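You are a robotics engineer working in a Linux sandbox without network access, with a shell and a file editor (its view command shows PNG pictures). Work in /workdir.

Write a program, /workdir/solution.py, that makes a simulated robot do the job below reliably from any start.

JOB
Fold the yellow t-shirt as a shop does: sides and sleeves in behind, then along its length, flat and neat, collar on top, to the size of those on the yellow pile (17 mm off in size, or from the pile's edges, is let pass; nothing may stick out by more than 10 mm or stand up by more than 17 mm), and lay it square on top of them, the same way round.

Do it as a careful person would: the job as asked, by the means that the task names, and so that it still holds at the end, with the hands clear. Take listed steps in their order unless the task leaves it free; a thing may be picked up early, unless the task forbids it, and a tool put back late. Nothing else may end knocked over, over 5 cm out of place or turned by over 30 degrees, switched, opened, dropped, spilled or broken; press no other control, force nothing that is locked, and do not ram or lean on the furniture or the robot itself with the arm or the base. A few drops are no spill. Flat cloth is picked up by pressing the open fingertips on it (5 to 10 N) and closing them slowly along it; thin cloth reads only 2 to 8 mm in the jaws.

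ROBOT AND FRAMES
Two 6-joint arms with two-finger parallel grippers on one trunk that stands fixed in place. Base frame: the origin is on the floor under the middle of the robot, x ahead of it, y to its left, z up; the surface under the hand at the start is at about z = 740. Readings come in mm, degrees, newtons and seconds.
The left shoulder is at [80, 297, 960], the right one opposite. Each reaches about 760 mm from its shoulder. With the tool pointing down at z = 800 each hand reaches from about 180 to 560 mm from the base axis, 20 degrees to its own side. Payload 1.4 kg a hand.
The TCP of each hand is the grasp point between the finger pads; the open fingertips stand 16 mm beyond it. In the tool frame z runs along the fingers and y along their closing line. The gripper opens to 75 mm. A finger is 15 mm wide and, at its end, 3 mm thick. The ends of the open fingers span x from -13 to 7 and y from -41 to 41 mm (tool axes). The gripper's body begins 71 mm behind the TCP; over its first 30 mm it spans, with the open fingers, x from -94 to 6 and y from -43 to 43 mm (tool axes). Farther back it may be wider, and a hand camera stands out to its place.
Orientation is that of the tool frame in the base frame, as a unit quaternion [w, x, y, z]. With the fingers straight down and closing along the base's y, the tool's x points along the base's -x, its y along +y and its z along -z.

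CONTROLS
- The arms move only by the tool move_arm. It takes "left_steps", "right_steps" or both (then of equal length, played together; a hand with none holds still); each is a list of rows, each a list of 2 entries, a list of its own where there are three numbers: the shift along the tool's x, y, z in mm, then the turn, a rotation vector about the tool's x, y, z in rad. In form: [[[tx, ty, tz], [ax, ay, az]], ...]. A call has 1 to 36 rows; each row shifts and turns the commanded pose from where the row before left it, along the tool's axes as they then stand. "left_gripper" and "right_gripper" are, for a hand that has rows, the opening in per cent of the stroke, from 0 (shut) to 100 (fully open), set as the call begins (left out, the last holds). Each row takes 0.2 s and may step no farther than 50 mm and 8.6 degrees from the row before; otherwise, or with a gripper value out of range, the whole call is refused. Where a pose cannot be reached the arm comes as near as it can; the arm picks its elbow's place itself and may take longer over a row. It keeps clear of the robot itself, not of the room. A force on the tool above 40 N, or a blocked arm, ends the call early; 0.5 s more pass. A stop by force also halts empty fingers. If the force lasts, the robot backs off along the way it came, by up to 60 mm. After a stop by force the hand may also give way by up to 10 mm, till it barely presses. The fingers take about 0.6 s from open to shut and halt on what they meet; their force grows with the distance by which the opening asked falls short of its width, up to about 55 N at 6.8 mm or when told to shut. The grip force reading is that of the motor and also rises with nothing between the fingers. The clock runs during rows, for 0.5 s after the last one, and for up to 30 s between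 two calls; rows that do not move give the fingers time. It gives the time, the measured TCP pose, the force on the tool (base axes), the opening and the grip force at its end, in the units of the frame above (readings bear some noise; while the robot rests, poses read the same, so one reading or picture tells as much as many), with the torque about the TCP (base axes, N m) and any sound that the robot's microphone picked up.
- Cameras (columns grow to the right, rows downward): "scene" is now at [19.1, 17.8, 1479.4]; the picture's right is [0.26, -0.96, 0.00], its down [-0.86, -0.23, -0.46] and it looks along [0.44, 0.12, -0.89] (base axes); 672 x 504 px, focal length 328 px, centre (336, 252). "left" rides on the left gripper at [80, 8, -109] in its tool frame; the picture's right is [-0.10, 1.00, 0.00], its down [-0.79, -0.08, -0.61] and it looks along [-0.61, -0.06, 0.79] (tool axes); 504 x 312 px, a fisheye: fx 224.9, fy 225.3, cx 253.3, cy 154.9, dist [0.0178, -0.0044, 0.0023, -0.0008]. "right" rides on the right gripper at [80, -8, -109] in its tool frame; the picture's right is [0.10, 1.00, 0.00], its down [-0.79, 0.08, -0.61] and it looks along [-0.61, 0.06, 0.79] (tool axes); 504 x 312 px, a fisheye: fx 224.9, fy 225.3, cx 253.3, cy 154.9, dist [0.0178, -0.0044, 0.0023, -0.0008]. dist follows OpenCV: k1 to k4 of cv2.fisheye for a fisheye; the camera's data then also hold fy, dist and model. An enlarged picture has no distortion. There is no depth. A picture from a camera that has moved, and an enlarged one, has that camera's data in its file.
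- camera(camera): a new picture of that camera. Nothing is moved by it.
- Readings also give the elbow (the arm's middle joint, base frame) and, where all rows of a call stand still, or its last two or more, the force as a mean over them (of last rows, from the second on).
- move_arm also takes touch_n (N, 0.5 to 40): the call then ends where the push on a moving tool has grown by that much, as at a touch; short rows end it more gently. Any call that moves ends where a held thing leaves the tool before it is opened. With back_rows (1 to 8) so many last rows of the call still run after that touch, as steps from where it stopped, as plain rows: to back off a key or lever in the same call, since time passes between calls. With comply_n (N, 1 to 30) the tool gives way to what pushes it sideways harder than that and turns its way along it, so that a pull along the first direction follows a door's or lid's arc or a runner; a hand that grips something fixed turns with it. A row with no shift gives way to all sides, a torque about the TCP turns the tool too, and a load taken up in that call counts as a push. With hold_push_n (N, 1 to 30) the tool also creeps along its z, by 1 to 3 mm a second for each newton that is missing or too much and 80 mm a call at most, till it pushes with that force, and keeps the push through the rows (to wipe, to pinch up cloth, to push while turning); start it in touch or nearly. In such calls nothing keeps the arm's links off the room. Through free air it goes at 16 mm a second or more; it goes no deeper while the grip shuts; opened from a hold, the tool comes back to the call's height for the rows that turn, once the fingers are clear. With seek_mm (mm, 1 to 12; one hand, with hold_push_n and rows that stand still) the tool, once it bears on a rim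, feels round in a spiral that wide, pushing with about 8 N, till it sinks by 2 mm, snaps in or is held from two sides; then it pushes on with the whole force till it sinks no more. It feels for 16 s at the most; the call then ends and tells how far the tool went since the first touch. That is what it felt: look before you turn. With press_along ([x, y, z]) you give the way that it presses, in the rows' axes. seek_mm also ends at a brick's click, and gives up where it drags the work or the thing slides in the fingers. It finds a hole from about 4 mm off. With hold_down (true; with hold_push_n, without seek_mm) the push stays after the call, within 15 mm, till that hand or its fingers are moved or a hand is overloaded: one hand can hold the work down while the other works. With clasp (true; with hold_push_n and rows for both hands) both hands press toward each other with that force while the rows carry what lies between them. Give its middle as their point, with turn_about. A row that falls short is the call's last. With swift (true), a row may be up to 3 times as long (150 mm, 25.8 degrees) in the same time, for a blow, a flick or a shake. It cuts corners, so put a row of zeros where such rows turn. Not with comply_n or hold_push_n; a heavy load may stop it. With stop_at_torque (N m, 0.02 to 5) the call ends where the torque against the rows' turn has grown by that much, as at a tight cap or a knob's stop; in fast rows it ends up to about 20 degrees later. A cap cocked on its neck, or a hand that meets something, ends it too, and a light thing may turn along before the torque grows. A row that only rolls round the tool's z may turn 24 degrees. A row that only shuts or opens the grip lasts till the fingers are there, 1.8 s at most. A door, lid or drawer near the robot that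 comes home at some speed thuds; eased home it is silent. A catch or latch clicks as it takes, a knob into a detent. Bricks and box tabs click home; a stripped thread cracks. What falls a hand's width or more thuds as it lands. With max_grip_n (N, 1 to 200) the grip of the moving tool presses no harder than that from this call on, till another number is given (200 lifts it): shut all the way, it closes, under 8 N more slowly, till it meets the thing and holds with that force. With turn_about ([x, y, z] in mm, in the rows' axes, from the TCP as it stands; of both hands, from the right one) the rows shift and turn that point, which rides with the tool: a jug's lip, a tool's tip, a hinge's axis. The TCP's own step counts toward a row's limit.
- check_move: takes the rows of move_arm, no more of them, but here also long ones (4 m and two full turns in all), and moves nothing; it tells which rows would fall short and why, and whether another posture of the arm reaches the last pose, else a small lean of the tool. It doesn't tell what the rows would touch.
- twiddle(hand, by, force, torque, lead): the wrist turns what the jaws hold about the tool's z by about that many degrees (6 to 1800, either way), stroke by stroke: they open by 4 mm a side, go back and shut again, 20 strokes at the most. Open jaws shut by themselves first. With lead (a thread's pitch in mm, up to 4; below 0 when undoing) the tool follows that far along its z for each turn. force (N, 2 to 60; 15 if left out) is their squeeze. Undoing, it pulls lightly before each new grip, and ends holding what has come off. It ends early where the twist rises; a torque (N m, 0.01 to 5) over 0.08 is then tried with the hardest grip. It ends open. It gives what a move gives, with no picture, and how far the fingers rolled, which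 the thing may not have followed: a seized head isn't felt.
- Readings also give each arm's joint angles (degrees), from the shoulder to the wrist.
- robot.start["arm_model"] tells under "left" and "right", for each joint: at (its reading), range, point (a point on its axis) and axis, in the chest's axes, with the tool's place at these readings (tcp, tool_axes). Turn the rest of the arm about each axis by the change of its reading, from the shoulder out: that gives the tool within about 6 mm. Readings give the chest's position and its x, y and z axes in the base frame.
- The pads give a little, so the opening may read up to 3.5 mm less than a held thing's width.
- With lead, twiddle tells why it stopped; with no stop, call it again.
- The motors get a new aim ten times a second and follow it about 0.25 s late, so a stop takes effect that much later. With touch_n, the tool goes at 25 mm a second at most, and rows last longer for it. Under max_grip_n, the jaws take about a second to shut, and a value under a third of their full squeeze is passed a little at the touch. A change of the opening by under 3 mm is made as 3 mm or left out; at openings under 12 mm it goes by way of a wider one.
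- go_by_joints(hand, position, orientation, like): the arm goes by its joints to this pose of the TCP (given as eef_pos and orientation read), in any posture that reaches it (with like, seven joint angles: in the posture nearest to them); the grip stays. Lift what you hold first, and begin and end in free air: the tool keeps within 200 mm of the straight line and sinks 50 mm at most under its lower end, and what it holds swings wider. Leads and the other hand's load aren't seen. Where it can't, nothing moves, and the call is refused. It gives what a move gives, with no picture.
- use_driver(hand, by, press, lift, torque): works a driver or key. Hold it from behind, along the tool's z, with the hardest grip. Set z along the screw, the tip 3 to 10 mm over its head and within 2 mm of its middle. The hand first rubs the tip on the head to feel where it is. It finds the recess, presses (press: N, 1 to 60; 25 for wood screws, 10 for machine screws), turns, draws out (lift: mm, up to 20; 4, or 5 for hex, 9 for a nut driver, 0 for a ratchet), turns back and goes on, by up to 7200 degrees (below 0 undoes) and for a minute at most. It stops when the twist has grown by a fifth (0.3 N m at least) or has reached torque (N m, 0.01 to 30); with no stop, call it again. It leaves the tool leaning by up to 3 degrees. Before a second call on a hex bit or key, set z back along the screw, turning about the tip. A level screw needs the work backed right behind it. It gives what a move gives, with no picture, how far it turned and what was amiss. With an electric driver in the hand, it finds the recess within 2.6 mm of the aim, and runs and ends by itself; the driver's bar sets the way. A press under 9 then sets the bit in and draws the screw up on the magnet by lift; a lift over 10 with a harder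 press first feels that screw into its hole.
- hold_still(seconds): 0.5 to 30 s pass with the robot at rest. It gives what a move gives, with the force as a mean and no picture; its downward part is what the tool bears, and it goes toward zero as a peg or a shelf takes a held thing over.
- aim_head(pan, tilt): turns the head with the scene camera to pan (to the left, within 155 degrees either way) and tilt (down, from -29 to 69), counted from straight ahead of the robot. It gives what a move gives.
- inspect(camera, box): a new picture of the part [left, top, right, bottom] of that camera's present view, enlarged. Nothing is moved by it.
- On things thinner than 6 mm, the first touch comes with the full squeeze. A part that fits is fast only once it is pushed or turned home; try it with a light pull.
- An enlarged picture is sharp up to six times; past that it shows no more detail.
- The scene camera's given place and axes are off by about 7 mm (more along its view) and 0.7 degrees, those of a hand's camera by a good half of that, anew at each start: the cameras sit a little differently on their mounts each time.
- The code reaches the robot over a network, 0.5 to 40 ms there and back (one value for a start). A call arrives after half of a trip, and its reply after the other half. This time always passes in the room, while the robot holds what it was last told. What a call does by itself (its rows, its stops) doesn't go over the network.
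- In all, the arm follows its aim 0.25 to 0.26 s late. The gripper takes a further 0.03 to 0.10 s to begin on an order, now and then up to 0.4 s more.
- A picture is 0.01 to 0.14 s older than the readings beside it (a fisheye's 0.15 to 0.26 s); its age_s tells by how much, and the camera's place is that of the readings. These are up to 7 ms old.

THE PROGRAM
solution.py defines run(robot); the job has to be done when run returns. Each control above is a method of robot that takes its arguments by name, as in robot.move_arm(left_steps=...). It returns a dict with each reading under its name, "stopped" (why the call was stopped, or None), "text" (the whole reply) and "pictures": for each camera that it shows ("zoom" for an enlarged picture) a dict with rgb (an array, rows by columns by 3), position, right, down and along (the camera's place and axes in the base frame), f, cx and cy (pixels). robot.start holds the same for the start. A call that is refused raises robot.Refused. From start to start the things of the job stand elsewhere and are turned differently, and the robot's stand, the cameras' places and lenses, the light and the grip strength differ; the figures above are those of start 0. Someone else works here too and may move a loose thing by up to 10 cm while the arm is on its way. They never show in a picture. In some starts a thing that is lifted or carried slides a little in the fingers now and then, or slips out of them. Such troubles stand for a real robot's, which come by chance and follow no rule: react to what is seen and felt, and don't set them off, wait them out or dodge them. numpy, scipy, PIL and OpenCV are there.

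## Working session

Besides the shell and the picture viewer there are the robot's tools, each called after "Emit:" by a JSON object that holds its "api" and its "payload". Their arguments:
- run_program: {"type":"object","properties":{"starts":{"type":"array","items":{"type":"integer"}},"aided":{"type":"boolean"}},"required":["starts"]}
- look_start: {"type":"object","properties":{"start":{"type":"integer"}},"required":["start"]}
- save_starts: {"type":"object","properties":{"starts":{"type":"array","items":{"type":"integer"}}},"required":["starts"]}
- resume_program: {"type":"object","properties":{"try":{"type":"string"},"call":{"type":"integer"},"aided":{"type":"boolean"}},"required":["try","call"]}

Start 0 reads:
t: 0.0
left_eef_pos: [297.9, 260.4, 991.1]
left_orientation: [0.004, 0.004, 1.0, -0.003]
left_contact_force: [-0.3, 0.2, -1.3]
left_ft_torque: [0.02, 0.0, -0.01]
left_opening: 75.0
left_gripper_force: 0.1
left_joint angles: [7.9, 2.3, 0.0, 99.7, 77.5, 89.8, 7.5]
left_elbow: [89.9, 295.9, 1224.1]
right_eef_pos: [272.3, -43.2, 977.4]
right_orientation: [0.011, -0.008, 1.0, -0.001]
right_contact_force: [0.5, -1.0, 0.4]
right_ft_torque: [0.01, -0.03, 0.02]
right_opening: 75.0
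right_gripper_force: 0.0
right_joint angles: [45.6, 19.4, 0.0, 82.2, 77.6, 91.0, 44.7]
right_elbow: [135.1, -223.1, 1208.9]
chest position: [0.0, -0.1, 960.1]
chest axes: [[1.0, 0.0004, 0.0], [-0.0004, 1.0, 0.0], [0.0, 0.0, 1.0]]
head pan, tilt: [15.3, 62.6]
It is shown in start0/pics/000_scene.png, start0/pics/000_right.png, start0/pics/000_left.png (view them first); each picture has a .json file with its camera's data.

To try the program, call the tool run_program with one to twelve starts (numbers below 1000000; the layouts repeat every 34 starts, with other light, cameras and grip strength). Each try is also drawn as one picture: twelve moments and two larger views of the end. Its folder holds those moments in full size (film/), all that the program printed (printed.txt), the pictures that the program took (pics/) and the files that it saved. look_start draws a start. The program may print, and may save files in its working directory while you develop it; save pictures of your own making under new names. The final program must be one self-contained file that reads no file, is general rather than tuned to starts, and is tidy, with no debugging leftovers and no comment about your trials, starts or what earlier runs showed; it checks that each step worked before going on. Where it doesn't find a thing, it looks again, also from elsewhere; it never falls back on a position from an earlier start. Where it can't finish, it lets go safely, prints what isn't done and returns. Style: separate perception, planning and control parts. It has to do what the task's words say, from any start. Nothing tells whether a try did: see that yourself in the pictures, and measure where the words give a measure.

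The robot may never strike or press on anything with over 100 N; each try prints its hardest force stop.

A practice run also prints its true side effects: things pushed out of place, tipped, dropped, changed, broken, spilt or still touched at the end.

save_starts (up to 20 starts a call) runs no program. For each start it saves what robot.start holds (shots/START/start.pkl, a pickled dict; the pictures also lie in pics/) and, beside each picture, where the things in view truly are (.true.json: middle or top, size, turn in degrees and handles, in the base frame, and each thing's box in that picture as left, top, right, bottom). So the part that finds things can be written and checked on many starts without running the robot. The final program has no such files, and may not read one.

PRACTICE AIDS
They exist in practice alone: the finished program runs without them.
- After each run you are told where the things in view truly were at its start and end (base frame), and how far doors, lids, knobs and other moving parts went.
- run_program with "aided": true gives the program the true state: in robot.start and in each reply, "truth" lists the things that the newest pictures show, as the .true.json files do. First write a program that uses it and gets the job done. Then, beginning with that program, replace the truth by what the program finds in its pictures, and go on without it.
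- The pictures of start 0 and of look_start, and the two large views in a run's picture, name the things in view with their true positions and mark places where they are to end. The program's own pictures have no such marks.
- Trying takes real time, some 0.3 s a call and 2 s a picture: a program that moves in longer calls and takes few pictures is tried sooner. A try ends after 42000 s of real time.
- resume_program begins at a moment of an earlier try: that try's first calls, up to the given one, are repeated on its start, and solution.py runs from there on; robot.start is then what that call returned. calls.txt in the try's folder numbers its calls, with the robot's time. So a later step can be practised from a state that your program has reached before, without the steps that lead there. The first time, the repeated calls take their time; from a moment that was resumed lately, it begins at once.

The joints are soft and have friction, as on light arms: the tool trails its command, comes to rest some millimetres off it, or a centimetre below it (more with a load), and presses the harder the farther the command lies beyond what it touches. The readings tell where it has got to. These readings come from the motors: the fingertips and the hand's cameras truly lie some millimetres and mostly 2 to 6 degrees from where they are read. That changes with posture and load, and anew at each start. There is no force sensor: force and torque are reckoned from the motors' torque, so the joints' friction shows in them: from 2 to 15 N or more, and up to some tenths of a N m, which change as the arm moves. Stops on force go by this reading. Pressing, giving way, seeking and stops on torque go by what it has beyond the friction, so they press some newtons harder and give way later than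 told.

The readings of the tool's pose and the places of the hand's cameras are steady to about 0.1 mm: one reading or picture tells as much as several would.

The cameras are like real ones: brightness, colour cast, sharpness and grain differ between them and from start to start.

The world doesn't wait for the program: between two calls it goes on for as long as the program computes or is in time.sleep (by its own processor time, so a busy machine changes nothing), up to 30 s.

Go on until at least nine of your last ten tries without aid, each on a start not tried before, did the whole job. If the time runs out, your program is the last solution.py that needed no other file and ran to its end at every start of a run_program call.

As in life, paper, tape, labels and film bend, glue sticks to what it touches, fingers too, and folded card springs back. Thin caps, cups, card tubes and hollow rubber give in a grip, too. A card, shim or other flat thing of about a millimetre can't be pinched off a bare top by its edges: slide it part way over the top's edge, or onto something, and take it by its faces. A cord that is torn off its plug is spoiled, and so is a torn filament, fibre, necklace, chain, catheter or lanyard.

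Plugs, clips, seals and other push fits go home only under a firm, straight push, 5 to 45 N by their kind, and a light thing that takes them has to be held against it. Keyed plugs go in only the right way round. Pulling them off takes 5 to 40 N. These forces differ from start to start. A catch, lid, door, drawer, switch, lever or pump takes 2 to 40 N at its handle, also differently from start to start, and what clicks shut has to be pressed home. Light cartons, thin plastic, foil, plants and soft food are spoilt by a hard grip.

```bash
cd /workdir; ls -laR . | head -50; nproc; free -g; python3 -V; for f in start0/pics/*.json; do echo $f; cat $f; echo; done
```

```text
.:
total 16
drwxr-xr-x  4 agent agent 4096 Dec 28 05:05 .
drwxr-xr-x 22 root  root  4096 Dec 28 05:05 ..
drwxr-xr-x  2 agent agent 4096 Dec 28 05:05 pics
drwxr-xr-x  3 agent agent 4096 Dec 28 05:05 start0

./pics:
total 8
drwxr-xr-x 2 agent agent 4096 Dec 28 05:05 .
drwxr-xr-x 4 agent agent 4096 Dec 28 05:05 ..

./start0:
total 12
drwxr-xr-x 3 agent agent 4096 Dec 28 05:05 .
drwxr-xr-x 4 agent agent 4096 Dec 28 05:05 ..
drwxr-xr-x 2 agent agent 4096 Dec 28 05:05 pics

./start0/pics:
total 860
drwxr-xr-x 2 agent agent   4096 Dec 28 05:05 .
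drwxr-xr-x 3 agent agent   4096 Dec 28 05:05 ..
-rw-r--r-- 1 agent agent    272 Jan  1  1970 000_left.json
-rw-r--r-- 1 agent agent 225437 Jan  1  1970 000_left.png
-rw-r--r-- 1 agent agent    270 Jan  1  1970 000_right.json
-rw-r--r-- 1 agent agent 183744 Jan  1  1970 000_right.png
-rw-r--r-- 1 agent agent    194 Jan  1  1970 000_scene.json
-rw-r--r-- 1 agent agent 445558 Jan  1  1970 000_scene.png
2
               total        used        free      shared  buff/cache   available
Mem:               3           0           3           0           0           3
Swap:              0           0           0
Python 3.13.15
start0/pics/000_left.json
{"position": [216.4, 270.2, 1099.9], "right": [0.1039, 0.9946, -0.0045], "down": [0.78, -0.0788, 0.6208], "along": [0.6171, -0.068, -0.7839], "f": 224.9, "cx": 253.3, "cy": 154.9, "fy": 225.3, "dist": [0.0178, -0.0044, 0.0023, -0.0008], "model": "fisheye", "age_s": 0.185}
start0/pics/000_right.json
{"position": [189.9, -52.7, 1085.1], "right": [-0.1135, 0.9935, -0.0047], "down": [0.7707, 0.091, 0.6307], "along": [0.627, 0.068, -0.776], "f": 224.9, "cx": 253.3, "cy": 154.9, "fy": 225.3, "dist": [0.0178, -0.0044, 0.0023, -0.0008], "model": "fisheye", "age_s": 0.224}
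start0/pics/000_scene.json
{"position": [19.1, 17.8, 1479.4], "right": [0.2643, -0.9644, 0.0], "down": [-0.8559, -0.2346, -0.4608], "along": [0.4444, 0.1218, -0.8875], "f": 328.5, "cx": 336.0, "cy": 252.0, "age_s": 0.019}
```

View /workdir/start0/pics/000_scene.png

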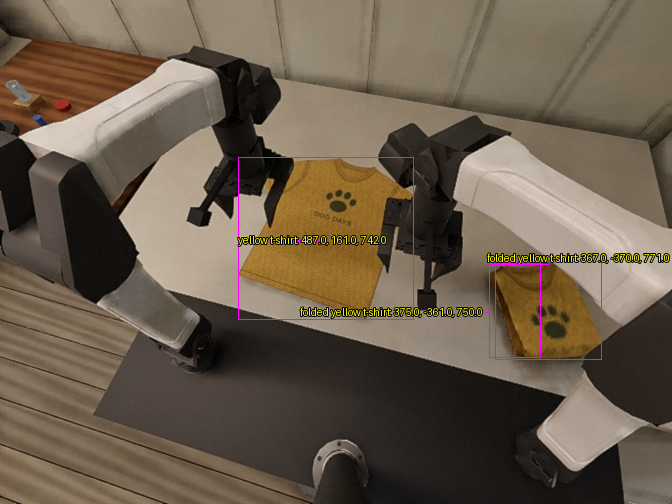

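View /workdir/start0/pics/000_right.png

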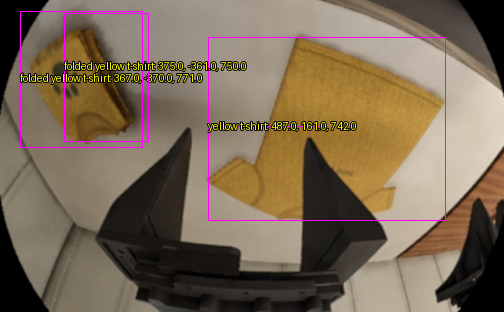

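View /workdir/start0/pics/000_left.png

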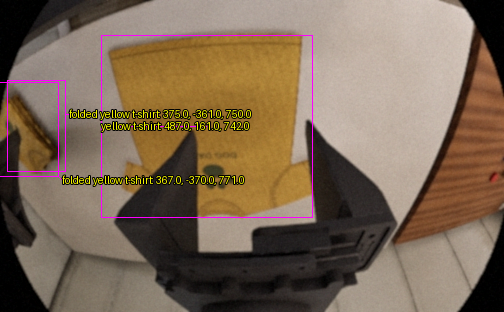

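Emit:
{"api": "save_starts", "payload": {"starts": [0,1,2,3,4,5,6,7,8,9,10,11,12,13,14,15,16,17,18,19]}}

```text
shots/0: start.pkl, pics/000_scene.true.json, pics/000_right.true.json, pics/000_left.true.json
shots/1: start.pkl, pics/000_scene.true.json, pics/000_right.true.json, pics/000_left.true.json
shots/2: start.pkl, pics/000_scene.true.json, pics/000_right.true.json, pics/000_left.true.json
shots/3: start.pkl, pics/000_scene.true.json, pics/000_right.true.json, pics/000_left.true.json
shots/4: start.pkl, pics/000_scene.true.json, pics/000_right.true.json, pics/000_left.true.json
shots/5: start.pkl, pics/000_scene.true.json, pics/000_right.true.json, pics/000_left.true.json
shots/6: start.pkl, pics/000_scene.true.json, pics/000_right.true.json, pics/000_left.true.json
shots/7: start.pkl, pics/000_scene.true.json, pics/000_right.true.json, pics/000_left.true.json
shots/8: start.pkl, pics/000_scene.true.json, pics/000_right.true.json, pics/000_left.true.json
shots/9: start.pkl, pics/000_scene.true.json, pics/000_right.true.json, pics/000_left.true.json
shots/10: start.pkl, pics/000_scene.true.json, pics/000_right.true.json, pics/000_left.true.json
shots/11: start.pkl, pics/000_scene.true.json, pics/000_right.true.json, pics/000_left.true.json
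shots/12: start.pkl, pics/000_scene.true.json, pics/000_right.true.json, pics/000_left.true.json
shots/13: start.pkl, pics/000_scene.true.json, pics/000_right.true.json, pics/000_left.true.json
shots/14: start.pkl, pics/000_scene.true.json, pics/000_right.true.json, pics/000_left.true.json
shots/15: start.pkl, pics/000_scene.true.json, pics/000_right.true.json, pics/000_left.true.json
shots/16: start.pkl, pics/000_scene.true.json, pics/000_right.true.json, pics/000_left.true.json
shots/17: start.pkl, pics/000_scene.true.json, pics/000_right.true.json, pics/000_left.true.json
shots/18: start.pkl, pics/000_scene.true.json, pics/000_right.true.json, pics/000_left.true.json
shots/19: start.pkl, pics/000_scene.true.json, pics/000_right.true.json, pics/000_left.true.json
```

Emit:
{"api": "look_start", "payload": {"start": 1}}

```text
t: 0.0
left_eef_pos: [356.5, 174.3, 950.5]
left_orientation: [0.008, 0.004, 1.0, -0.003]
left_contact_force: [-0.7, -0.2, -0.3]
left_ft_torque: [-0.02, 0.01, 0.03]
left_opening: 75.0
left_gripper_force: 0.0
left_joint angles: [20.3, 19.4, 0.0, 88.3, 71.3, 90.0, 19.8]
left_elbow: [161.2, 263.1, 1209.0]
right_eef_pos: [258.1, -81.5, 986.9]
right_orientation: [0.0, -0.009, 1.0, 0.011]
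right_contact_force: [-0.2, 0.1, -1.5]
right_ft_torque: [0.01, 0.02, -0.01]
right_opening: 75.0
right_gripper_force: 0.1
right_joint angles: [41.7, 11.1, 0.0, 90.8, 77.2, 89.0, 40.7]
right_elbow: [113.2, -253.0, 1219.1]
chest position: [-0.1, 0.0, 960.0]
chest axes: [[1.0, 0.0004, 0.0], [-0.0004, 1.0, 0.0], [0.0, 0.0, 1.0]]
head pan, tilt: [15.2, 66.1]
pictures: runs/002_start1/pics/000_scene.png, runs/002_start1/pics/000_right.png, runs/002_start1/pics/000_left.png
```

Emit:
{"api": "save_starts", "payload": {"starts": [20,21,22,23,24,25,26,27,28,29,30,31,32,33]}}

```text
shots/20: start.pkl, pics/000_scene.true.json, pics/000_right.true.json, pics/000_left.true.json
shots/21: start.pkl, pics/000_scene.true.json, pics/000_right.true.json, pics/000_left.true.json
shots/22: start.pkl, pics/000_scene.true.json, pics/000_right.true.json, pics/000_left.true.json
shots/23: start.pkl, pics/000_scene.true.json, pics/000_right.true.json, pics/000_left.true.json
shots/24: start.pkl, pics/000_scene.true.json, pics/000_right.true.json, pics/000_left.true.json
shots/25: start.pkl, pics/000_scene.true.json, pics/000_right.true.json, pics/000_left.true.json
shots/26: start.pkl, pics/000_scene.true.json, pics/000_right.true.json, pics/000_left.true.json
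shots/27: start.pkl, pics/000_scene.true.json, pics/000_right.true.json, pics/000_left.true.json
shots/28: start.pkl, pics/000_scene.true.json, pics/000_right.true.json, pics/000_left.true.json
shots/29: start.pkl, pics/000_scene.true.json, pics/000_right.true.json, pics/000_left.true.json
shots/30: start.pkl, pics/000_scene.true.json, pics/000_right.true.json, pics/000_left.true.json
shots/31: start.pkl, pics/000_scene.true.json, pics/000_right.true.json, pics/000_left.true.json
shots/32: start.pkl, pics/000_scene.true.json, pics/000_right.true.json, pics/000_left.true.json
shots/33: start.pkl, pics/000_scene.true.json, pics/000_right.true.json, pics/000_left.true.json
```

```bash
cd /workdir; cat shots/0/pics/000_scene.true.json; echo; python3 -c "
import pickle,numpy as np
d=pickle.load(open('shots/0/start.pkl','rb'))
for k,v in d.items():
    if k=='pictures':
        for c,p in v.items(): print(c,{a:(b if a!='rgb' else b.shape) for a,b in p.items()})
    else: print(k,repr(v))
"; pip list 2>/dev/null
```

```text
{"time_s": 0.0, "things": [{"name": "yellow t-shirt", "centre": [487.0, 161.0, 742.0], "corners": [[243.0, 13.0, 742.0], [581.0, -100.0, 743.0], [621.0, 403.0, 743.0], [270.0, 345.0, 742.0]], "top_z": 748.0, "own_corners": [[270.0, 345.0, 742.0], [243.0, 13.0, 742.0], [581.0, -100.0, 743.0], [621.0, 403.0, 743.0]], "lies_open": 1.0, "neck": [689.0, 145.0, 742.0], "box": [238, 157, 413, 319]}, {"name": "folded yellow t-shirt", "centre": [367.0, -370.0, 771.0], "size": [189.0, 229.0, 21.0], "yaw": -70.0, "tilt": 0, "foot_top_z": [761.0, 782.0], "box": [495, 261, 601, 359]}, {"name": "folded yellow t-shirt", "centre": [375.0, -361.0, 750.0], "size": [189.0, 229.0, 21.0], "yaw": -72.0, "tilt": 0, "foot_top_z": [738.0, 762.0], "box": [489, 264, 540, 357]}]}
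stopped None
text 't: 0.0\nleft_eef_pos: [297.9, 260.4, 991.1]\nleft_orientation: [0.004, 0.004, 1.0, -0.003]\nleft_contact_force: [-0.3, 0.2, -1.3]\nleft_ft_torque: [0.02, 0.0, -0.01]\nleft_opening: 75.0\nleft_gripper_force: 0.1\nleft_joint angles: [7.9, 2.3, 0.0, 99.7, 77.5, 89.8, 7.5]\nleft_elbow: [89.9, 295.9, 1224.1]\nright_eef_pos: [272.3, -43.2, 977.4]\nright_orientation: [0.011, -0.008, 1.0, -0.001]\nright_contact_force: [0.5, -1.0, 0.4]\nright_ft_torque: [0.01, -0.03, 0.02]\nright_opening: 75.0\nright_gripper_force: 0.0\nright_joint angles: [45.6, 19.4, 0.0, 82.2, 77.6, 91.0, 44.7]\nright_elbow: [135.1, -223.1, 1208.9]\nchest position: [0.0, -0.1, 960.1]\nchest axes: [[1.0, 0.0004, 0.0], [-0.0004, 1.0, 0.0], [0.0, 0.0, 1.0]]\nhead pan, tilt: [15.3, 62.6]'
t 0.0
left_eef_pos [297.9, 260.4, 991.1]
left_orientation [0.004, 0.004, 1.0, -0.003]
left_contact_force [-0.3, 0.2, -1.3]
left_ft_torque [0.02, 0.0, -0.01]
left_opening 75.0
left_gripper_force 0.1
left_joint angles [7.9, 2.3, 0.0, 99.7, 77.5, 89.8, 7.5]
left_elbow [89.9, 295.9, 1224.1]
right_eef_pos [272.3, -43.2, 977.4]
right_orientation [0.011, -0.008, 1.0, -0.001]
right_contact_force [0.5, -1.0, 0.4]
right_ft_torque [0.01, -0.03, 0.02]
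right_opening 75.0
right_gripper_force 0.0
right_joint angles [45.6, 19.4, 0.0, 82.2, 77.6, 91.0, 44.7]
right_elbow [135.1, -223.1, 1208.9]
chest position [0.0, -0.1, 960.1]
chest axes [[1.0, 0.0004, 0.0], [-0.0004, 1.0, 0.0], [0.0, 0.0, 1.0]]
head pan, tilt [15.3, 62.6]
scene {'position': array([  19.1,   17.8, 1479.4]), 'right': array([ 0.2643, -0.9644,  0.    ]), 'down': array([-0.8559, -0.2346, -0.4608]), 'along': array([ 0.4444,  0.1218, -0.8875]), 'f': 328.5, 'cx': 336.0, 'cy': 252.0, 'age_s': 0.019, 'rgb': (504, 672, 3)}
right {'position': array([ 189.9,  -52.7, 1085.1]), 'right': array([-0.1135,  0.9935, -0.0047]), 'down': array([0.7707, 0.091 , 0.6307]), 'along': array([ 0.627,  0.068, -0.776]), 'f': 224.9, 'cx': 253.3, 'cy': 154.9, 'fy': 225.3, 'dist': array([ 0.0178, -0.0044,  0.0023, -0.0008]), 'model': 'fisheye', 'age_s': 0.224, 'rgb': (312, 504, 3)}
left {'position': array([ 216.4,  270.2, 1099.9]), 'right': array([ 0.1039,  0.9946, -0.0045]), 'down': array([ 0.78  , -0.0788,  0.6208]), 'along': array([ 0.6171, -0.068 , -0.7839]), 'f': 224.9, 'cx': 253.3, 'cy': 154.9, 'fy': 225.3, 'dist': array([ 0.0178, -0.0044,  0.0023, -0.0008]), 'model': 'fisheye', 'age_s': 0.185, 'rgb': (312, 504, 3)}
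arm_model {'left': {'at': [7.92, 2.26, 0.0, 99.67, 77.5, 89.77, 7.48], 'range': [[-148.0, 173.0], [-88.0, 118.0], [0.0, 0.0], [2.0, 175.0], [-88.0, 88.0], [2.0, 178.0], [-118.0, 118.0]], 'point': [[60.0, 300.0, -40.9], [79.8, 297.2, 0.0], [79.8, 297.2, 0.0], [90.1, 295.8, 263.8], [339.8, 261.1, 271.9], [379.7, 255.5, 198.3], [340.9, 260.8, 162.6]], 'axis': [[0.0, 0.0, -1.0], [0.1377, 0.9905, 0.0], [0.0, 0.0, 0.0], [0.1377, 0.9905, 0.0], [0.1377, 0.9905, 0.0], [0.9904, -0.1377, 0.0099], [-0.0093, 0.0054, 0.9999]], 'slides': [False, False, False, False, False, False, False], 'tcp': [298.1, 260.4, 31.2], 'tool_axes': [[-0.9999, 0.0076, -0.0093], [0.0076, 1.0, -0.0053], [0.0093, -0.0054, -0.9999]]}, 'right': {'at': [45.59, 19.38, 0.0, 82.2, 77.59, 91.0, 44.71], 'range': [[-148.0, 173.0], [-88.0, 118.0], [0.0, 0.0], [2.0, 175.0], [-88.0, 88.0], [2.0, 178.0], [-118.0, 118.0]], 'point': [[60.0, -300.0, -40.9], [74.0, -285.7, 0.0], [74.0, -285.7, 0.0], [135.3, -223.1, 249.0], [311.7, -43.1, 258.7], [340.1, -14.1, 185.2], [313.2, -42.4, 149.4]], 'axis': [[0.0, 0.0, 1.0], [-0.7143, 0.6998, 0.0], [0.0, 0.0, 0.0], [-0.7143, 0.6998, 0.0], [-0.7143, 0.6998, 0.0], [-0.6998, -0.7142, -0.0145], [0.0226, -0.0018, -0.9997]], 'slides': [False, False, False, False, False, False, False], 'tcp': [272.2, -43.3, 17.4], 'tool_axes': [[-0.9996, -0.0152, -0.0226], [-0.0151, 0.9999, -0.0022], [0.0226, -0.0018, -0.9997]]}}
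```

```bash
cd /workdir; python3 -c "
import json,numpy as np,pickle
for s in range(34):
    t=json.load(open(f'shots/{s}/pics/000_scene.true.json'))['things']
    d=pickle.load(open(f'shots/{s}/start.pkl','rb'))
    print('==',s,d['chest position'],d['head pan, tilt'], d['arm_model']['left']['point'][0])
    for x in t:
        if 'own_corners' in x:
            c=np.array(x['own_corners']); n=np.array(x['neck']); h=(c[0]+c[1])/2
            print('  ',x['name'],x['centre'],'hemw %.0f len %.0f span %.0f ang %.0f'%(np.linalg.norm(c[0]-c[1]),np.linalg.norm(n-h),np.linalg.norm(c[2]-c[3]),np.degrees(np.arctan2(*(n-h)[[1,0]]))),'hem',c[0][:2],c[1][:2],'slv',c[2][:2],c[3][:2],'neck',n[:2])
        else: print('  ',x['name'],x.get('centre'),x.get('size'),x.get('yaw'),x.get('foot_top_z'))
"
python3 -c "
from PIL import Image
for k in range(3):
    W=Image.new('RGB',(4*504,3*378))
    for i in range(12):
        s=k*12+i
        if s<34: W.paste(Image.open(f'/workdir/shots/{s}/pics/000_scene.png').resize((504,378)),((i%4)*504,(i//4)*378))
    W.save(f'/tmp/m{k}.png')
"; python3 -c "import cv2,scipy,numpy;print(cv2.__version__,scipy.__version__,numpy.__version__)"; python3 -c "import matplotlib"; python3 -c "import mujoco"; which gcc g++
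```

```text
== 0 [0.0, -0.1, 960.1] [15.3, 62.6] [60.0, 300.0, -40.9]
   yellow t-shirt [487.0, 161.0, 742.0] hemw 333 len 434 span 505 ang -4 hem [270. 345.] [243.  13.] slv [ 581. -100.] [621. 403.] neck [689. 145.]
   folded yellow t-shirt [367.0, -370.0, 771.0] [189.0, 229.0, 21.0] -70.0 [761.0, 782.0]
   folded yellow t-shirt [375.0, -361.0, 750.0] [189.0, 229.0, 21.0] -72.0 [738.0, 762.0]
== 1 [-0.1, 0.0, 960.0] [15.2, 66.1] [60.0, 300.0, -40.9]
   yellow t-shirt [441.0, 38.0, 742.0] hemw 333 len 434 span 504 ang 11 hem [182. 157.] [ 246. -170.] slv [ 602. -187.] [505. 308.] neck [640.  77.]
   folded yellow t-shirt [373.0, -417.0, 771.0] [189.0, 229.0, 21.0] -89.0 [761.0, 782.0]
   folded yellow t-shirt [383.0, -413.0, 750.0] [189.0, 229.0, 21.0] -91.0 [738.0, 762.0]
== 2 [0.0, 0.1, 960.0] [33.3, 65.3] [60.0, 300.0, -40.9]
   yellow t-shirt [530.0, 107.0, 742.0] hemw 333 len 434 span 505 ang 13 hem [266. 215.] [ 343. -109.] slv [ 700. -112.] [583. 379.] neck [727. 153.]
   folded yellow t-shirt [404.0, -302.0, 771.0] [189.0, 229.0, 21.0] -103.0 [761.0, 782.0]
   folded yellow t-shirt [414.0, -303.0, 750.0] [189.0, 229.0, 21.0] -106.0 [738.0, 762.0]
== 3 [-0.1, -0.1, 960.1] [-3.9, 62.2] [60.0, 300.0, -40.9]
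   yellow t-shirt [474.0, -21.0, 742.0] hemw 333 len 434 span 504 ang 11 hem [215.  98.] [ 279. -229.] slv [ 635. -246.] [538. 249.] neck [673.  18.]
   folded yellow t-shirt [370.0, -378.0, 771.0] [189.0, 229.0, 21.0] -84.0 [761.0, 782.0]
   folded yellow t-shirt [382.0, -369.0, 750.0] [189.0, 229.0, 21.0] -86.0 [738.0, 762.0]
== 4 [0.0, -0.0, 959.8] [14.1, 62.7] [60.0, 300.0, -40.9]
   yellow t-shirt [451.0, 66.0, 742.0] hemw 333 len 434 span 505 ang 7 hem [201. 204.] [ 241. -127.] slv [ 595. -171.] [535. 330.] neck [652.  90.]
   folded yellow t-shirt [422.0, -376.0, 771.0] [189.0, 229.0, 21.0] -74.0 [761.0, 782.0]
   folded yellow t-shirt [432.0, -364.0, 750.0] [189.0, 229.0, 21.0] -77.0 [738.0, 762.0]
== 5 [-0.2, -0.2, 960.0] [-6.3, 62.9] [60.0, 300.0, -40.9]
   yellow t-shirt [453.0, -51.0, 742.0] hemw 333 len 434 span 504 ang 18 hem [182.  38.] [ 282. -280.] slv [ 637. -257.] [486. 224.] neck [646.  10.]
   folded yellow t-shirt [370.0, -526.0, 771.0] [189.0, 229.0, 21.0] -108.0 [761.0, 782.0]
   folded yellow t-shirt [379.0, -524.0, 750.0] [189.0, 229.0, 21.0] -110.0 [738.0, 762.0]
== 6 [-0.1, 0.1, 960.0] [3.8, 66.7] [60.0, 300.0, -40.9]
   yellow t-shirt [464.0, 15.0, 742.0] hemw 333 len 434 span 505 ang 8 hem [212. 148.] [ 258. -182.] slv [ 613. -219.] [542. 281.] neck [665.  43.]
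   folded yellow t-shirt [324.0, -461.0, 771.0] [189.0, 229.0, 21.0] -62.0 [761.0, 782.0]
   folded yellow t-shirt [330.0, -457.0, 750.0] [189.0, 229.0, 21.0] -65.0 [738.0, 762.0]
== 7 [-0.0, 0.0, 959.9] [5.3, 68.1] [60.0, 300.0, -40.9]
   yellow t-shirt [435.0, -7.0, 742.0] hemw 334 len 434 span 504 ang 4 hem [192. 143.] [ 216. -190.] slv [ 568. -250.] [531. 253.] neck [637.   8.]
   folded yellow t-shirt [309.0, -401.0, 771.0] [189.0, 229.0, 21.0] -117.0 [761.0, 782.0]
   folded yellow t-shirt [317.0, -397.0, 750.0] [189.0, 229.0, 21.0] -120.0 [738.0, 762.0]
== 8 [0.1, 0.1, 960.0] [4.0, 62.6] [60.0, 300.0, -40.9]
   yellow t-shirt [516.0, 96.0, 742.0] hemw 333 len 434 span 505 ang 2 hem [279. 254.] [291. -79.] slv [ 640. -152.] [621. 353.] neck [719. 104.]
   folded yellow t-shirt [395.0, -349.0, 771.0] [189.0, 229.0, 21.0] -90.0 [761.0, 782.0]
   folded yellow t-shirt [405.0, -346.0, 750.0] [189.0, 229.0, 21.0] -92.0 [738.0, 762.0]
== 9 [0.1, 0.1, 960.0] [23.9, 70.2] [60.0, 300.0, -40.9]
   yellow t-shirt [481.0, 67.0, 742.0] hemw 333 len 435 span 505 ang 19 hem [208. 150.] [ 315. -165.] slv [ 671. -135.] [508. 343.] neck [673. 133.]
   folded yellow t-shirt [368.0, -305.0, 771.0] [189.0, 229.0, 21.0] -78.0 [761.0, 782.0]
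   folded yellow t-shirt [379.0, -293.0, 750.0] [189.0, 229.0, 21.0] -81.0 [738.0, 762.0]
== 10 [0.0, -0.1, 959.9] [24.5, 60.1] [60.0, 300.0, -40.9]
   yellow t-shirt [444.0, 75.0, 742.0] hemw 332 len 435 span 505 ang -3 hem [222. 253.] [204. -79.] slv [ 545. -183.] [572. 321.] neck [647.  64.]
   folded yellow t-shirt [317.0, -292.0, 771.0] [189.0, 229.0, 21.0] -60.0 [761.0, 782.0]
   folded yellow t-shirt [323.0, -287.0, 750.0] [189.0, 229.0, 21.0] -63.0 [738.0, 762.0]
== 11 [-0.0, -0.1, 960.0] [5.4, 66.9] [60.0, 300.0, -40.9]
   yellow t-shirt [481.0, 33.0, 742.0] hemw 333 len 434 span 504 ang 22 hem [203.  99.] [ 330. -209.] slv [ 683. -156.] [490. 310.] neck [668. 111.]
== 12 [-0.0, 0.2, 959.9] [12.2, 59.1] [60.0, 300.0, -40.9]
   yellow t-shirt [458.0, 91.0, 742.0] hemw 332 len 435 span 504 ang 22 hem [181. 158.] [ 306. -150.] slv [659. -99.] [469. 368.] neck [646. 168.]
   folded yellow t-shirt [365.0, -348.0, 771.0] [189.0, 229.0, 21.0] -110.0 [761.0, 782.0]
   folded yellow t-shirt [375.0, -345.0, 750.0] [189.0, 229.0, 21.0] -113.0 [738.0, 762.0]
== 13 [0.0, 0.0, 960.1] [37.9, 69.7] [60.0, 300.0, -40.9]
   yellow t-shirt [472.0, 158.0, 742.0] hemw 333 len 434 span 505 ang 27 hem [190. 202.] [340. -95.] slv [688. -15.] [459. 435.] neck [652. 250.]
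   folded yellow t-shirt [319.0, -362.0, 771.0] [189.0, 229.0, 21.0] -92.0 [761.0, 782.0]
   folded yellow t-shirt [329.0, -361.0, 750.0] [189.0, 229.0, 21.0] -95.0 [738.0, 762.0]
== 14 [-0.1, 0.1, 960.0] [-8.3, 67.9] [60.0, 300.0, -40.9]
   yellow t-shirt [483.0, 10.0, 742.0] hemw 334 len 434 span 505 ang -12 hem [292. 222.] [ 221. -104.] slv [ 541. -261.] [649. 232.] neck [681. -33.]
   folded yellow t-shirt [275.0, -351.0, 771.0] [189.0, 229.0, 21.0] -87.0 [761.0, 782.0]
   folded yellow t-shirt [286.0, -346.0, 750.0] [189.0, 229.0, 21.0] -90.0 [738.0, 762.0]
== 15 [0.0, -0.2, 960.0] [7.2, 66.8] [60.0, 300.0, -40.9]
   yellow t-shirt [451.0, 65.0, 742.0] hemw 333 len 434 span 505 ang -5 hem [234. 249.] [207. -83.] slv [ 545. -196.] [586. 307.] neck [653.  48.]
   folded yellow t-shirt [363.0, -464.0, 771.0] [189.0, 229.0, 21.0] -72.0 [761.0, 782.0]
   folded yellow t-shirt [372.0, -454.0, 750.0] [189.0, 229.0, 21.0] -74.0 [738.0, 762.0]
== 16 [-0.0, -0.2, 960.0] [3.8, 65.7] [60.0, 300.0, -40.9]
   yellow t-shirt [495.0, -29.0, 742.0] hemw 333 len 435 span 505 ang 21 hem [218.  41.] [ 340. -269.] slv [ 694. -223.] [509. 247.] neck [684.  45.]
   folded yellow t-shirt [479.0, -476.0, 771.0] [189.0, 229.0, 21.0] -76.0 [761.0, 782.0]
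== 17 [0.1, 0.1, 960.0] [-9.6, 67.2] [60.0, 300.0, -40.9]
   yellow t-shirt [470.0, -78.0, 742.0] hemw 333 len 434 span 505 ang -16 hem [292. 145.] [ 202. -176.] slv [ 513. -352.] [648. 135.] neck [ 665. -132.]
   folded yellow t-shirt [371.0, -486.0, 771.0] [189.0, 229.0, 21.0] -62.0 [761.0, 782.0]
   folded yellow t-shirt [377.0, -481.0, 750.0] [189.0, 229.0, 21.0] -65.0 [738.0, 762.0]
== 18 [-0.1, -0.1, 959.9] [7.9, 65.2] [60.0, 300.0, -40.9]
   yellow t-shirt [503.0, 82.0, 742.0] hemw 333 len 434 span 504 ang -16 hem [324. 305.] [235. -16.] slv [ 546. -191.] [681. 295.] neck [698.  28.]
   folded yellow t-shirt [396.0, -285.0, 771.0] [189.0, 229.0, 21.0] -86.0 [761.0, 782.0]
   folded yellow t-shirt [408.0, -278.0, 750.0] [189.0, 229.0, 21.0] -88.0 [738.0, 762.0]
== 19 [-0.0, -0.0, 960.0] [-15.3, 65.7] [60.0, 300.0, -40.9]
   yellow t-shirt [492.0, -28.0, 742.0] hemw 333 len 434 span 505 ang -6 hem [279. 162.] [ 245. -169.] slv [ 580. -290.] [632. 212.] neck [694. -48.]
   folded yellow t-shirt [380.0, -452.0, 771.0] [189.0, 229.0, 21.0] -118.0 [761.0, 782.0]
   folded yellow t-shirt [388.0, -448.0, 750.0] [189.0, 229.0, 21.0] -121.0 [738.0, 762.0]
== 20 [-0.0, 0.1, 960.2] [-2.6, 53.1] [60.0, 300.0, -40.9]
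   yellow t-shirt [522.0, 41.0, 742.0] hemw 333 len 435 span 504 ang 14 hem [256. 145.] [ 339. -178.] slv [ 695. -176.] [571. 313.] neck [719.  91.]
   folded yellow t-shirt [526.0, -349.0, 771.0] [189.0, 229.0, 21.0] -106.0 [761.0, 782.0]
   folded yellow t-shirt [536.0, -349.0, 750.0] [189.0, 229.0, 21.0] -109.0 [738.0, 762.0]
== 21 [0.1, -0.1, 960.2] [-6.4, 66.4] [60.0, 300.0, -40.9]
   yellow t-shirt [478.0, -16.0, 742.0] hemw 333 len 435 span 504 ang -2 hem [252. 158.] [ 241. -175.] slv [ 584. -272.] [601. 232.] neck [681. -23.]
   folded yellow t-shirt [310.0, -425.0, 771.0] [189.0, 229.0, 21.0] -110.0 [761.0, 782.0]
   folded yellow t-shirt [319.0, -422.0, 750.0] [189.0, 229.0, 21.0] -113.0 [738.0, 762.0]
== 22 [0.1, 0.1, 960.0] [23.1, 67.2] [60.0, 300.0, -40.9]
   yellow t-shirt [527.0, 98.0, 742.0] hemw 333 len 434 span 504 ang 26 hem [245. 144.] [ 393. -154.] slv [741. -77.] [517. 375.] neck [708. 188.]
   folded yellow t-shirt [328.0, -383.0, 771.0] [189.0, 229.0, 21.0] -87.0 [761.0, 782.0]
   folded yellow t-shirt [339.0, -378.0, 750.0] [189.0, 229.0, 21.0] -90.0 [738.0, 762.0]
== 23 [-0.0, 0.1, 960.0] [1.4, 64.9] [60.0, 300.0, -40.9]
   yellow t-shirt [449.0, 26.0, 742.0] hemw 333 len 434 span 505 ang 4 hem [205. 174.] [ 231. -158.] slv [ 583. -216.] [543. 287.] neck [651.  42.]
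   folded yellow t-shirt [363.0, -329.0, 771.0] [189.0, 229.0, 21.0] -88.0 [761.0, 782.0]
   folded yellow t-shirt [373.0, -324.0, 750.0] [189.0, 229.0, 21.0] -91.0 [738.0, 762.0]
== 24 [0.0, 0.1, 959.9] [29.6, 64.1] [60.0, 300.0, -40.9]
   yellow t-shirt [518.0, 116.0, 742.0] hemw 333 len 435 span 505 ang 9 hem [264. 245.] [314. -84.] slv [ 670. -116.] [593. 383.] neck [719. 147.]
== 25 [0.0, 0.1, 960.0] [-13.3, 60.7] [60.0, 300.0, -40.9]
   yellow t-shirt [446.0, -9.0, 742.0] hemw 332 len 435 span 505 ang -3 hem [224. 169.] [ 206. -163.] slv [ 547. -267.] [574. 237.] neck [649. -20.]
   folded yellow t-shirt [354.0, -352.0, 771.0] [189.0, 229.0, 21.0] -104.0 [761.0, 782.0]
   folded yellow t-shirt [364.0, -353.0, 750.0] [189.0, 229.0, 21.0] -106.0 [738.0, 762.0]
== 26 [0.0, -0.1, 960.1] [9.7, 65.5] [60.0, 300.0, -40.9]
   yellow t-shirt [425.0, 43.0, 742.0] hemw 333 len 434 span 504 ang 0 hem [193. 208.] [ 195. -125.] slv [ 541. -208.] [538. 296.] neck [628.  44.]
   folded yellow t-shirt [308.0, -332.0, 771.0] [189.0, 229.0, 21.0] -76.0 [761.0, 782.0]
   folded yellow t-shirt [318.0, -320.0, 750.0] [189.0, 229.0, 21.0] -79.0 [738.0, 762.0]
== 27 [0.2, 0.1, 959.9] [2.8, 56.9] [60.0, 300.0, -40.9]
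   yellow t-shirt [541.0, -84.0, 742.0] hemw 333 len 435 span 504 ang 6 hem [292.  55.] [ 330. -276.] slv [ 683. -322.] [627. 179.] neck [743. -62.]
   folded yellow t-shirt [406.0, -446.0, 771.0] [189.0, 229.0, 21.0] -90.0 [761.0, 782.0]
   folded yellow t-shirt [416.0, -443.0, 750.0] [189.0, 229.0, 21.0] -92.0 [738.0, 762.0]
== 28 [-0.1, -0.0, 959.9] [17.1, 68.8] [60.0, 300.0, -40.9]
   yellow t-shirt [469.0, -29.0, 742.0] hemw 333 len 434 span 504 ang 22 hem [192.  40.] [ 316. -269.] slv [ 668. -220.] [482. 248.] neck [657.  47.]
   folded yellow t-shirt [313.0, -513.0, 771.0] [189.0, 229.0, 21.0] -84.0 [761.0, 782.0]
   folded yellow t-shirt [325.0, -504.0, 750.0] [189.0, 229.0, 21.0] -86.0 [738.0, 762.0]
== 29 [0.1, -0.1, 959.9] [9.9, 64.1] [60.0, 300.0, -40.9]
   yellow t-shirt [451.0, 68.0, 742.0] hemw 333 len 434 span 504 ang -5 hem [236. 256.] [205. -76.] slv [ 542. -193.] [589. 309.] neck [653.  50.]
   folded yellow t-shirt [337.0, -453.0, 771.0] [189.0, 229.0, 21.0] -91.0 [761.0, 782.0]
   folded yellow t-shirt [347.0, -452.0, 750.0] [189.0, 229.0, 21.0] -94.0 [738.0, 762.0]
== 30 [0.0, 0.1, 960.2] [11.2, 62.5] [60.0, 300.0, -40.9]
   yellow t-shirt [510.0, 132.0, 742.0] hemw 332 len 434 span 505 ang 5 hem [265. 277.] [294. -54.] slv [ 646. -110.] [602. 393.] neck [712. 149.]
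   folded yellow t-shirt [484.0, -344.0, 771.0] [189.0, 229.0, 21.0] -110.0 [761.0, 782.0]
   folded yellow t-shirt [493.0, -341.0, 750.0] [189.0, 229.0, 21.0] -113.0 [738.0, 762.0]
== 31 [0.0, -0.0, 959.9] [8.0, 67.7] [60.0, 300.0, -40.9]
   yellow t-shirt [469.0, 13.0, 742.0] hemw 333 len 435 span 504 ang 6 hem [221. 153.] [ 257. -178.] slv [ 611. -225.] [555. 276.] neck [671.  35.]
   folded yellow t-shirt [364.0, -472.0, 771.0] [189.0, 229.0, 21.0] -64.0 [761.0, 782.0]
   folded yellow t-shirt [371.0, -467.0, 750.0] [189.0, 229.0, 21.0] -67.0 [738.0, 762.0]
== 32 [0.0, 0.1, 959.8] [13.1, 65.5] [60.0, 300.0, -40.9]
   yellow t-shirt [504.0, 61.0, 742.0] hemw 332 len 434 span 505 ang 21 hem [228. 133.] [ 348. -177.] slv [ 702. -133.] [520. 338.] neck [693. 134.]
   folded yellow t-shirt [452.0, -307.0, 771.0] [189.0, 229.0, 21.0] -102.0 [761.0, 782.0]
   folded yellow t-shirt [462.0, -309.0, 750.0] [189.0, 229.0, 21.0] -104.0 [738.0, 762.0]
== 33 [0.2, -0.1, 960.0] [-5.1, 62.3] [60.0, 300.0, -40.9]
   yellow t-shirt [438.0, -26.0, 742.0] hemw 333 len 434 span 504 ang 2 hem [201. 133.] [ 213. -200.] slv [ 562. -274.] [544. 230.] neck [641. -19.]
   folded yellow t-shirt [321.0, -425.0, 771.0] [189.0, 229.0, 21.0] -114.0 [761.0, 782.0]
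   folded yellow t-shirt [330.0, -420.0, 750.0] [189.0, 229.0, 21.0] -116.0 [738.0, 762.0]
4.12.0 1.16.1 2.3.5Traceback (most recent call last):
  File "<string>", line 1, in <module>
    import matplotlib
ModuleNotFoundError: No module named 'matplotlib'
which: no gcc in (/usr/local/sbin:/usr/local/bin:/usr/sbin:/usr/bin:/sbin:/bin)
which: no g++ in (/usr/local/sbin:/usr/local/bin:/usr/sbin:/usr/bin:/sbin:/bin)
```

View /tmp/m0.png

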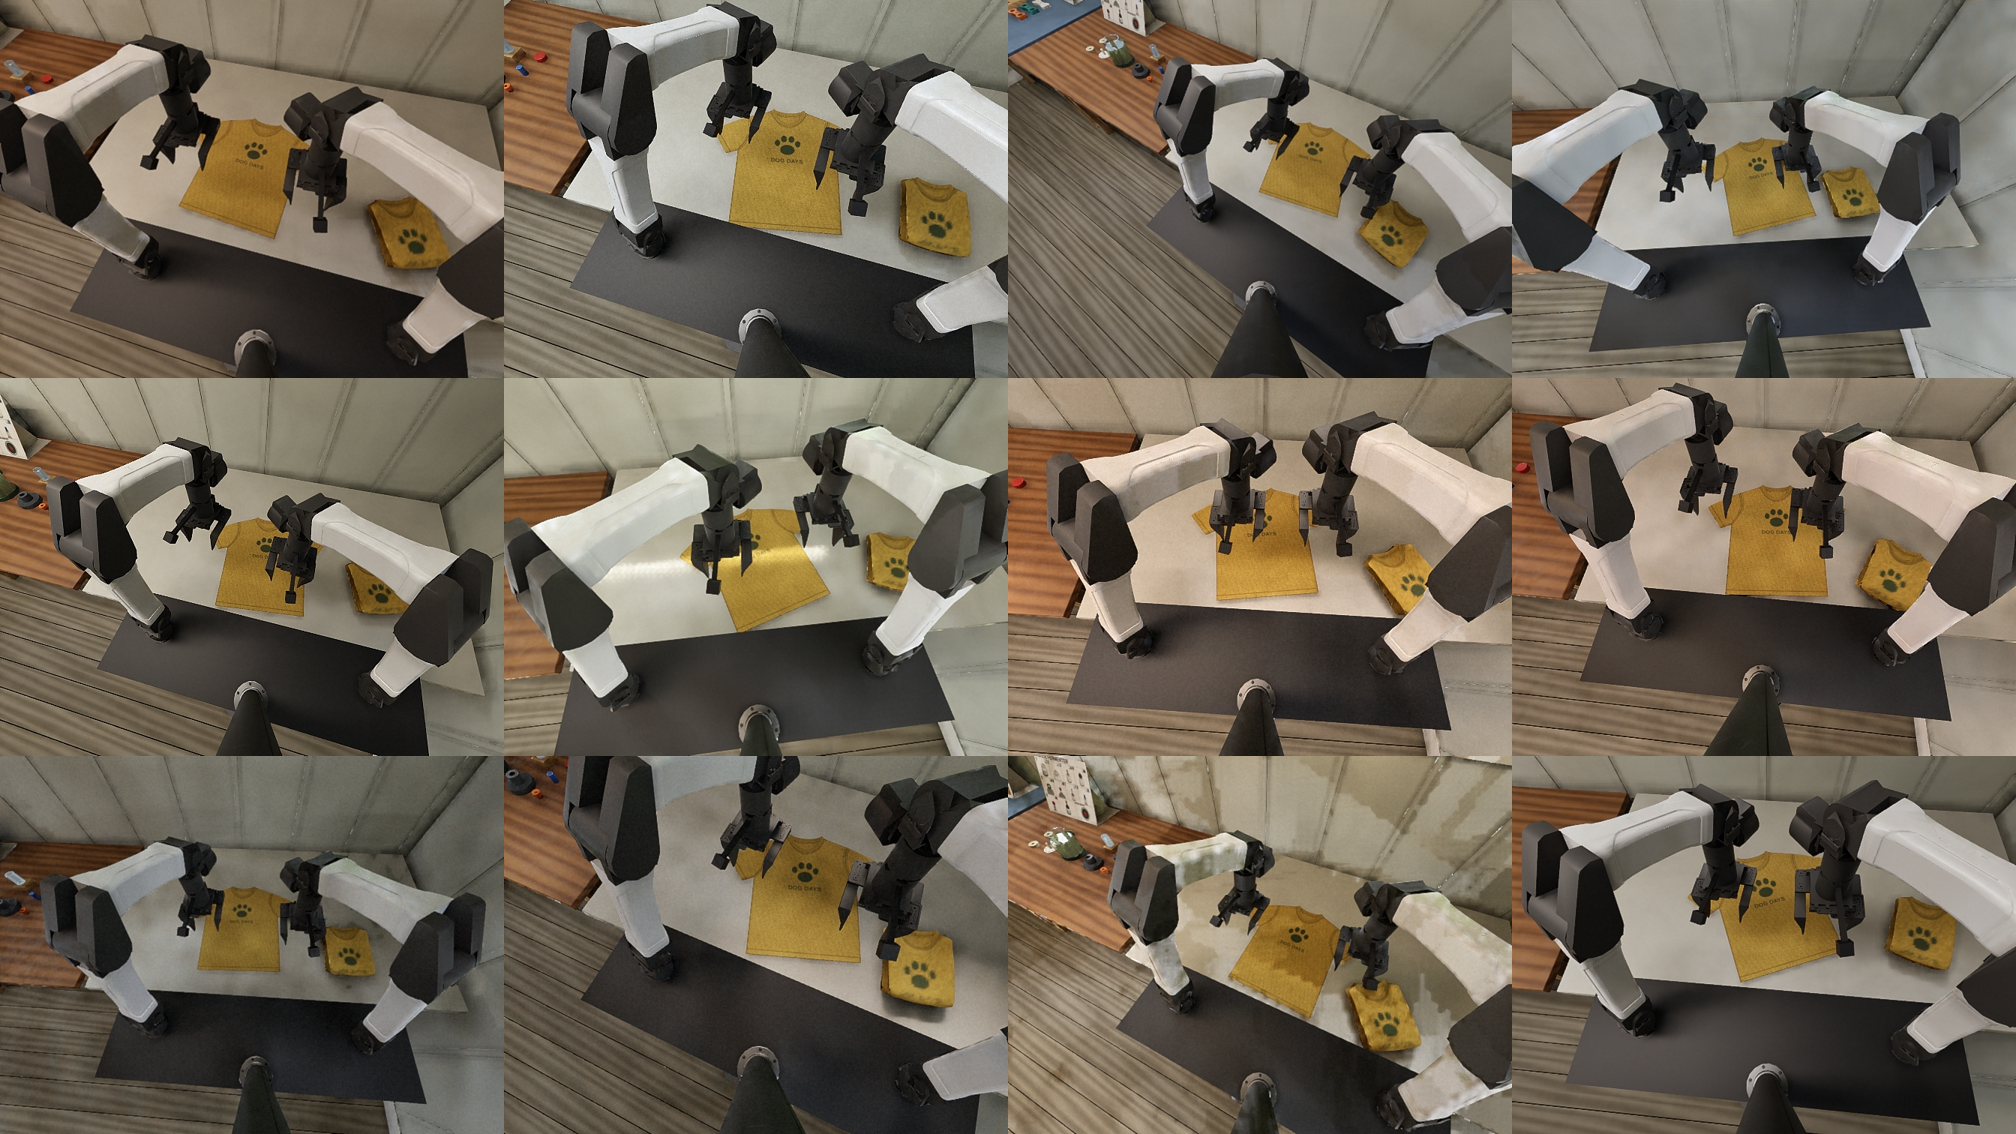

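```bash
mkdir -p /workdir/dev && cd /workdir/dev && cat > base.py <<'EOF'
import numpy as np, cv2, time
from scipy.spatial.transform import Rotation as Rot, Slerp

HANDS = ("left", "right")
DOWN = np.diag([-1.0, 1.0, -1.0])

def quat_to_matrix(q):
    return Rot.from_quat([q[1], q[2], q[3], q[0]]).as_matrix()

def rotz(deg):
    return Rot.from_euler("z", deg, degrees=True).as_matrix()

def tool(yaw=0.0, lean=0.0, side=0.0):
    """fingers down; lean>0 points the fingers along the yaw direction; side about that direction"""
    return rotz(yaw) @ Rot.from_euler("y", -lean, degrees=True).as_matrix() @ Rot.from_euler("x", side, degrees=True).as_matrix() @ DOWN

class ArmModel:
    USED = [0, 1, 3, 4, 5, 6]
    def __init__(self, start, hand):
        m = start["arm_model"][hand]
        A = np.array(start["chest axes"]).T; c = np.array(start["chest position"])
        u = self.USED
        self.at = np.radians(np.array(m["at"])[u])
        self.range = np.radians(np.array(m["range"])[u])
        self.point = np.array(m["point"])[u] @ A.T + c
        ax = np.array(m["axis"])[u] @ A.T
        self.axis = ax / np.linalg.norm(ax, axis=1)[:, None]
        self.tcp = A @ np.array(m["tcp"]) + c
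        self.axes = Rot.from_matrix(A @ np.array(m["tool_axes"]).T).as_matrix()
    def fk(self, q, full=False):
        R = np.eye(3); t = np.zeros(3); P = []; W = []
        for a, p, d in zip(self.axis, self.point, q - self.at):
            P.append(R @ p + t); W.append(R @ a)
            K = np.array([[0, -a[2], a[1]], [a[2], 0, -a[0]], [-a[1], a[0], 0]])
            Ri = np.eye(3) + np.sin(d) * K + (1 - np.cos(d)) * K @ K
            t = t + R @ (p - Ri @ p); R = R @ Ri
        if full: return R @ self.tcp + t, R @ self.axes, np.array(P), np.array(W)
        return R @ self.tcp + t, R @ self.axes
    def ik(self, p, R, q0=None, iters=40):
        q = (self.at if q0 is None else q0).copy()
        for _ in range(iters):
            pp, RR, P, W = self.fk(q, True)
            e = np.r_[p - pp, 200 * cv2.Rodrigues(R @ RR.T)[0].ravel()]
            if np.abs(e).max() < 0.05: break
            J = np.vstack([np.cross(W, pp - P).T, 200 * W.T])
            dq = J.T @ np.linalg.solve(J @ J.T + 25 * np.eye(6), e)
            dq *= min(1, 0.4 / np.abs(dq).max())
            q = np.clip(q + dq, self.range[:, 0], self.range[:, 1])
        return q, np.linalg.norm(e)
EOF
cat > reach.py <<'EOF'
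from base import *
import pickle
d=pickle.load(open('../shots/0/start.pkl','rb'))
m=ArmModel(d,'left')
for z in (756,850,950,1050,1150,1200,1250):
  for roll in (0,90):
    out=[]
    for lean in (0,15,30,45,60,75):
        ok=[];q=None
        for r in range(100,780,10):
            R=tool(0,lean)@rotz(roll)
            q,e=m.ik(np.array([60+r,300,z]),R,q if ok else None)
            if e<1 and np.degrees(q[2])<170: ok.append(r)
        out.append((lean,(min(ok),max(ok)) if ok else None))
    print(z,roll,out)
q,e=m.ik(np.array([540,300,756.]),tool(0,0));print(np.degrees(q),e)
q,e=m.ik(np.array([300,300,756.]),tool(0,0));print(np.degrees(q),e)
EOF
python3 reach.py
cat > probe1.py <<'EOF'
def rows_to(p0,R0,p1,R1,n):
    sl=Slerp([0,1],Rot.from_matrix([R0,R1])); rows=[];p,R=p0,R0
    for i in range(1,n+1):
        pn=p0+(p1-p0)*i/n; Rn=sl(i/n).as_matrix()
        rows.append([(R.T@(pn-p)).tolist(),Rot.from_matrix(R.T@Rn).as_rotvec().tolist()]); p,R=pn,Rn
    return rows
def run(robot):
    s=robot.start
    t0=time.time()
    P={h:np.array(s[h+'_eef_pos']) for h in HANDS}; R={h:quat_to_matrix(s[h+'_orientation']) for h in HANDS}
    r=robot.move_arm(left_steps=rows_to(P['left'],R['left'],np.array([150,560,1000.]),tool(70),16),right_steps=rows_to(P['right'],R['right'],np.array([100,-560,1000.]),tool(-80),16))
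    print(r['text']); print(r.keys(), r['pictures'].keys(), time.time()-t0)
    r=robot.aim_head(pan=-10,tilt=60)
    print(r['text']); print(r['pictures'].keys(), time.time()-t0)
    r=robot.camera(camera='scene'); print(r['text'], time.time()-t0)
    r=robot.inspect(camera='scene',box=[100,130,400,355]); print(r['text'], time.time()-t0)
    print({k:(v if k!='rgb' else v.shape) for k,v in r['pictures']['zoom'].items()})
    r=robot.inspect(camera='scene',box=[400,200,560,320]); print(r['text'], time.time()-t0)
    print({k:(v if k!='rgb' else v.shape) for k,v in r['pictures']['zoom'].items()})
    r=robot.hold_still(seconds=10);print(r['text'], time.time()-t0)
EOF
cat base.py probe1.py > ../solution.py
```

```text
756 0 [(0, (100, 490)), (15, (140, 550)), (30, (210, 610)), (45, (270, 670)), (60, (320, 720)), (75, (460, 740))]
756 90 [(0, (120, 530)), (15, (180, 590)), (30, (240, 650)), (45, (290, 700)), (60, (100, 730)), (75, (100, 150))]
850 0 [(0, (100, 470)), (15, (100, 530)), (30, (100, 600)), (45, (220, 660)), (60, (310, 720)), (75, (350, 750))]
850 90 [(0, (100, 510)), (15, (100, 580)), (30, (100, 640)), (45, (280, 700)), (60, (330, 740)), (75, (100, 760))]
950 0 [(0, (100, 410)), (15, (100, 500)), (30, (100, 570)), (45, (100, 630)), (60, (160, 700)), (75, (300, 740))]
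950 90 [(0, (100, 450)), (15, (100, 540)), (30, (100, 610)), (45, (120, 680)), (60, (140, 730)), (75, (150, 760))]
1050 0 [(0, None), (15, (120, 410)), (30, (100, 500)), (45, (100, 580)), (60, (100, 660)), (75, (150, 720))]
1050 90 [(0, None), (15, (150, 460)), (30, (120, 560)), (45, (140, 630)), (60, (150, 690)), (75, (170, 740))]
1150 0 [(0, None), (15, None), (30, (210, 370)), (45, (110, 490)), (60, (100, 580)), (75, (100, 660))]
1150 90 [(0, None), (15, None), (30, (210, 450)), (45, (160, 550)), (60, (160, 640)), (75, (170, 700))]
1200 0 [(0, None), (15, None), (30, None), (45, (170, 420)), (60, (100, 530)), (75, (100, 620))]
1200 90 [(0, None), (15, None), (30, None), (45, (180, 500)), (60, (170, 590)), (75, (170, 670))]
1250 0 [(0, None), (15, None), (30, None), (45, None), (60, (130, 460)), (75, (100, 570))]
1250 90 [(0, None), (15, None), (30, None), (45, (260, 410)), (60, (180, 540)), (75, (180, 620))]
[ 1.64806575e-02  7.43904035e+01  3.73216981e+01  6.82846559e+01
  9.00022334e+01 -1.21219194e-02] 0.015379700005908905
[ 6.45959608e-03  2.54304880e+01  1.31638457e+02  2.29302859e+01
  9.00022346e+01 -2.21423331e-02] 5.058087228640203e-05
```

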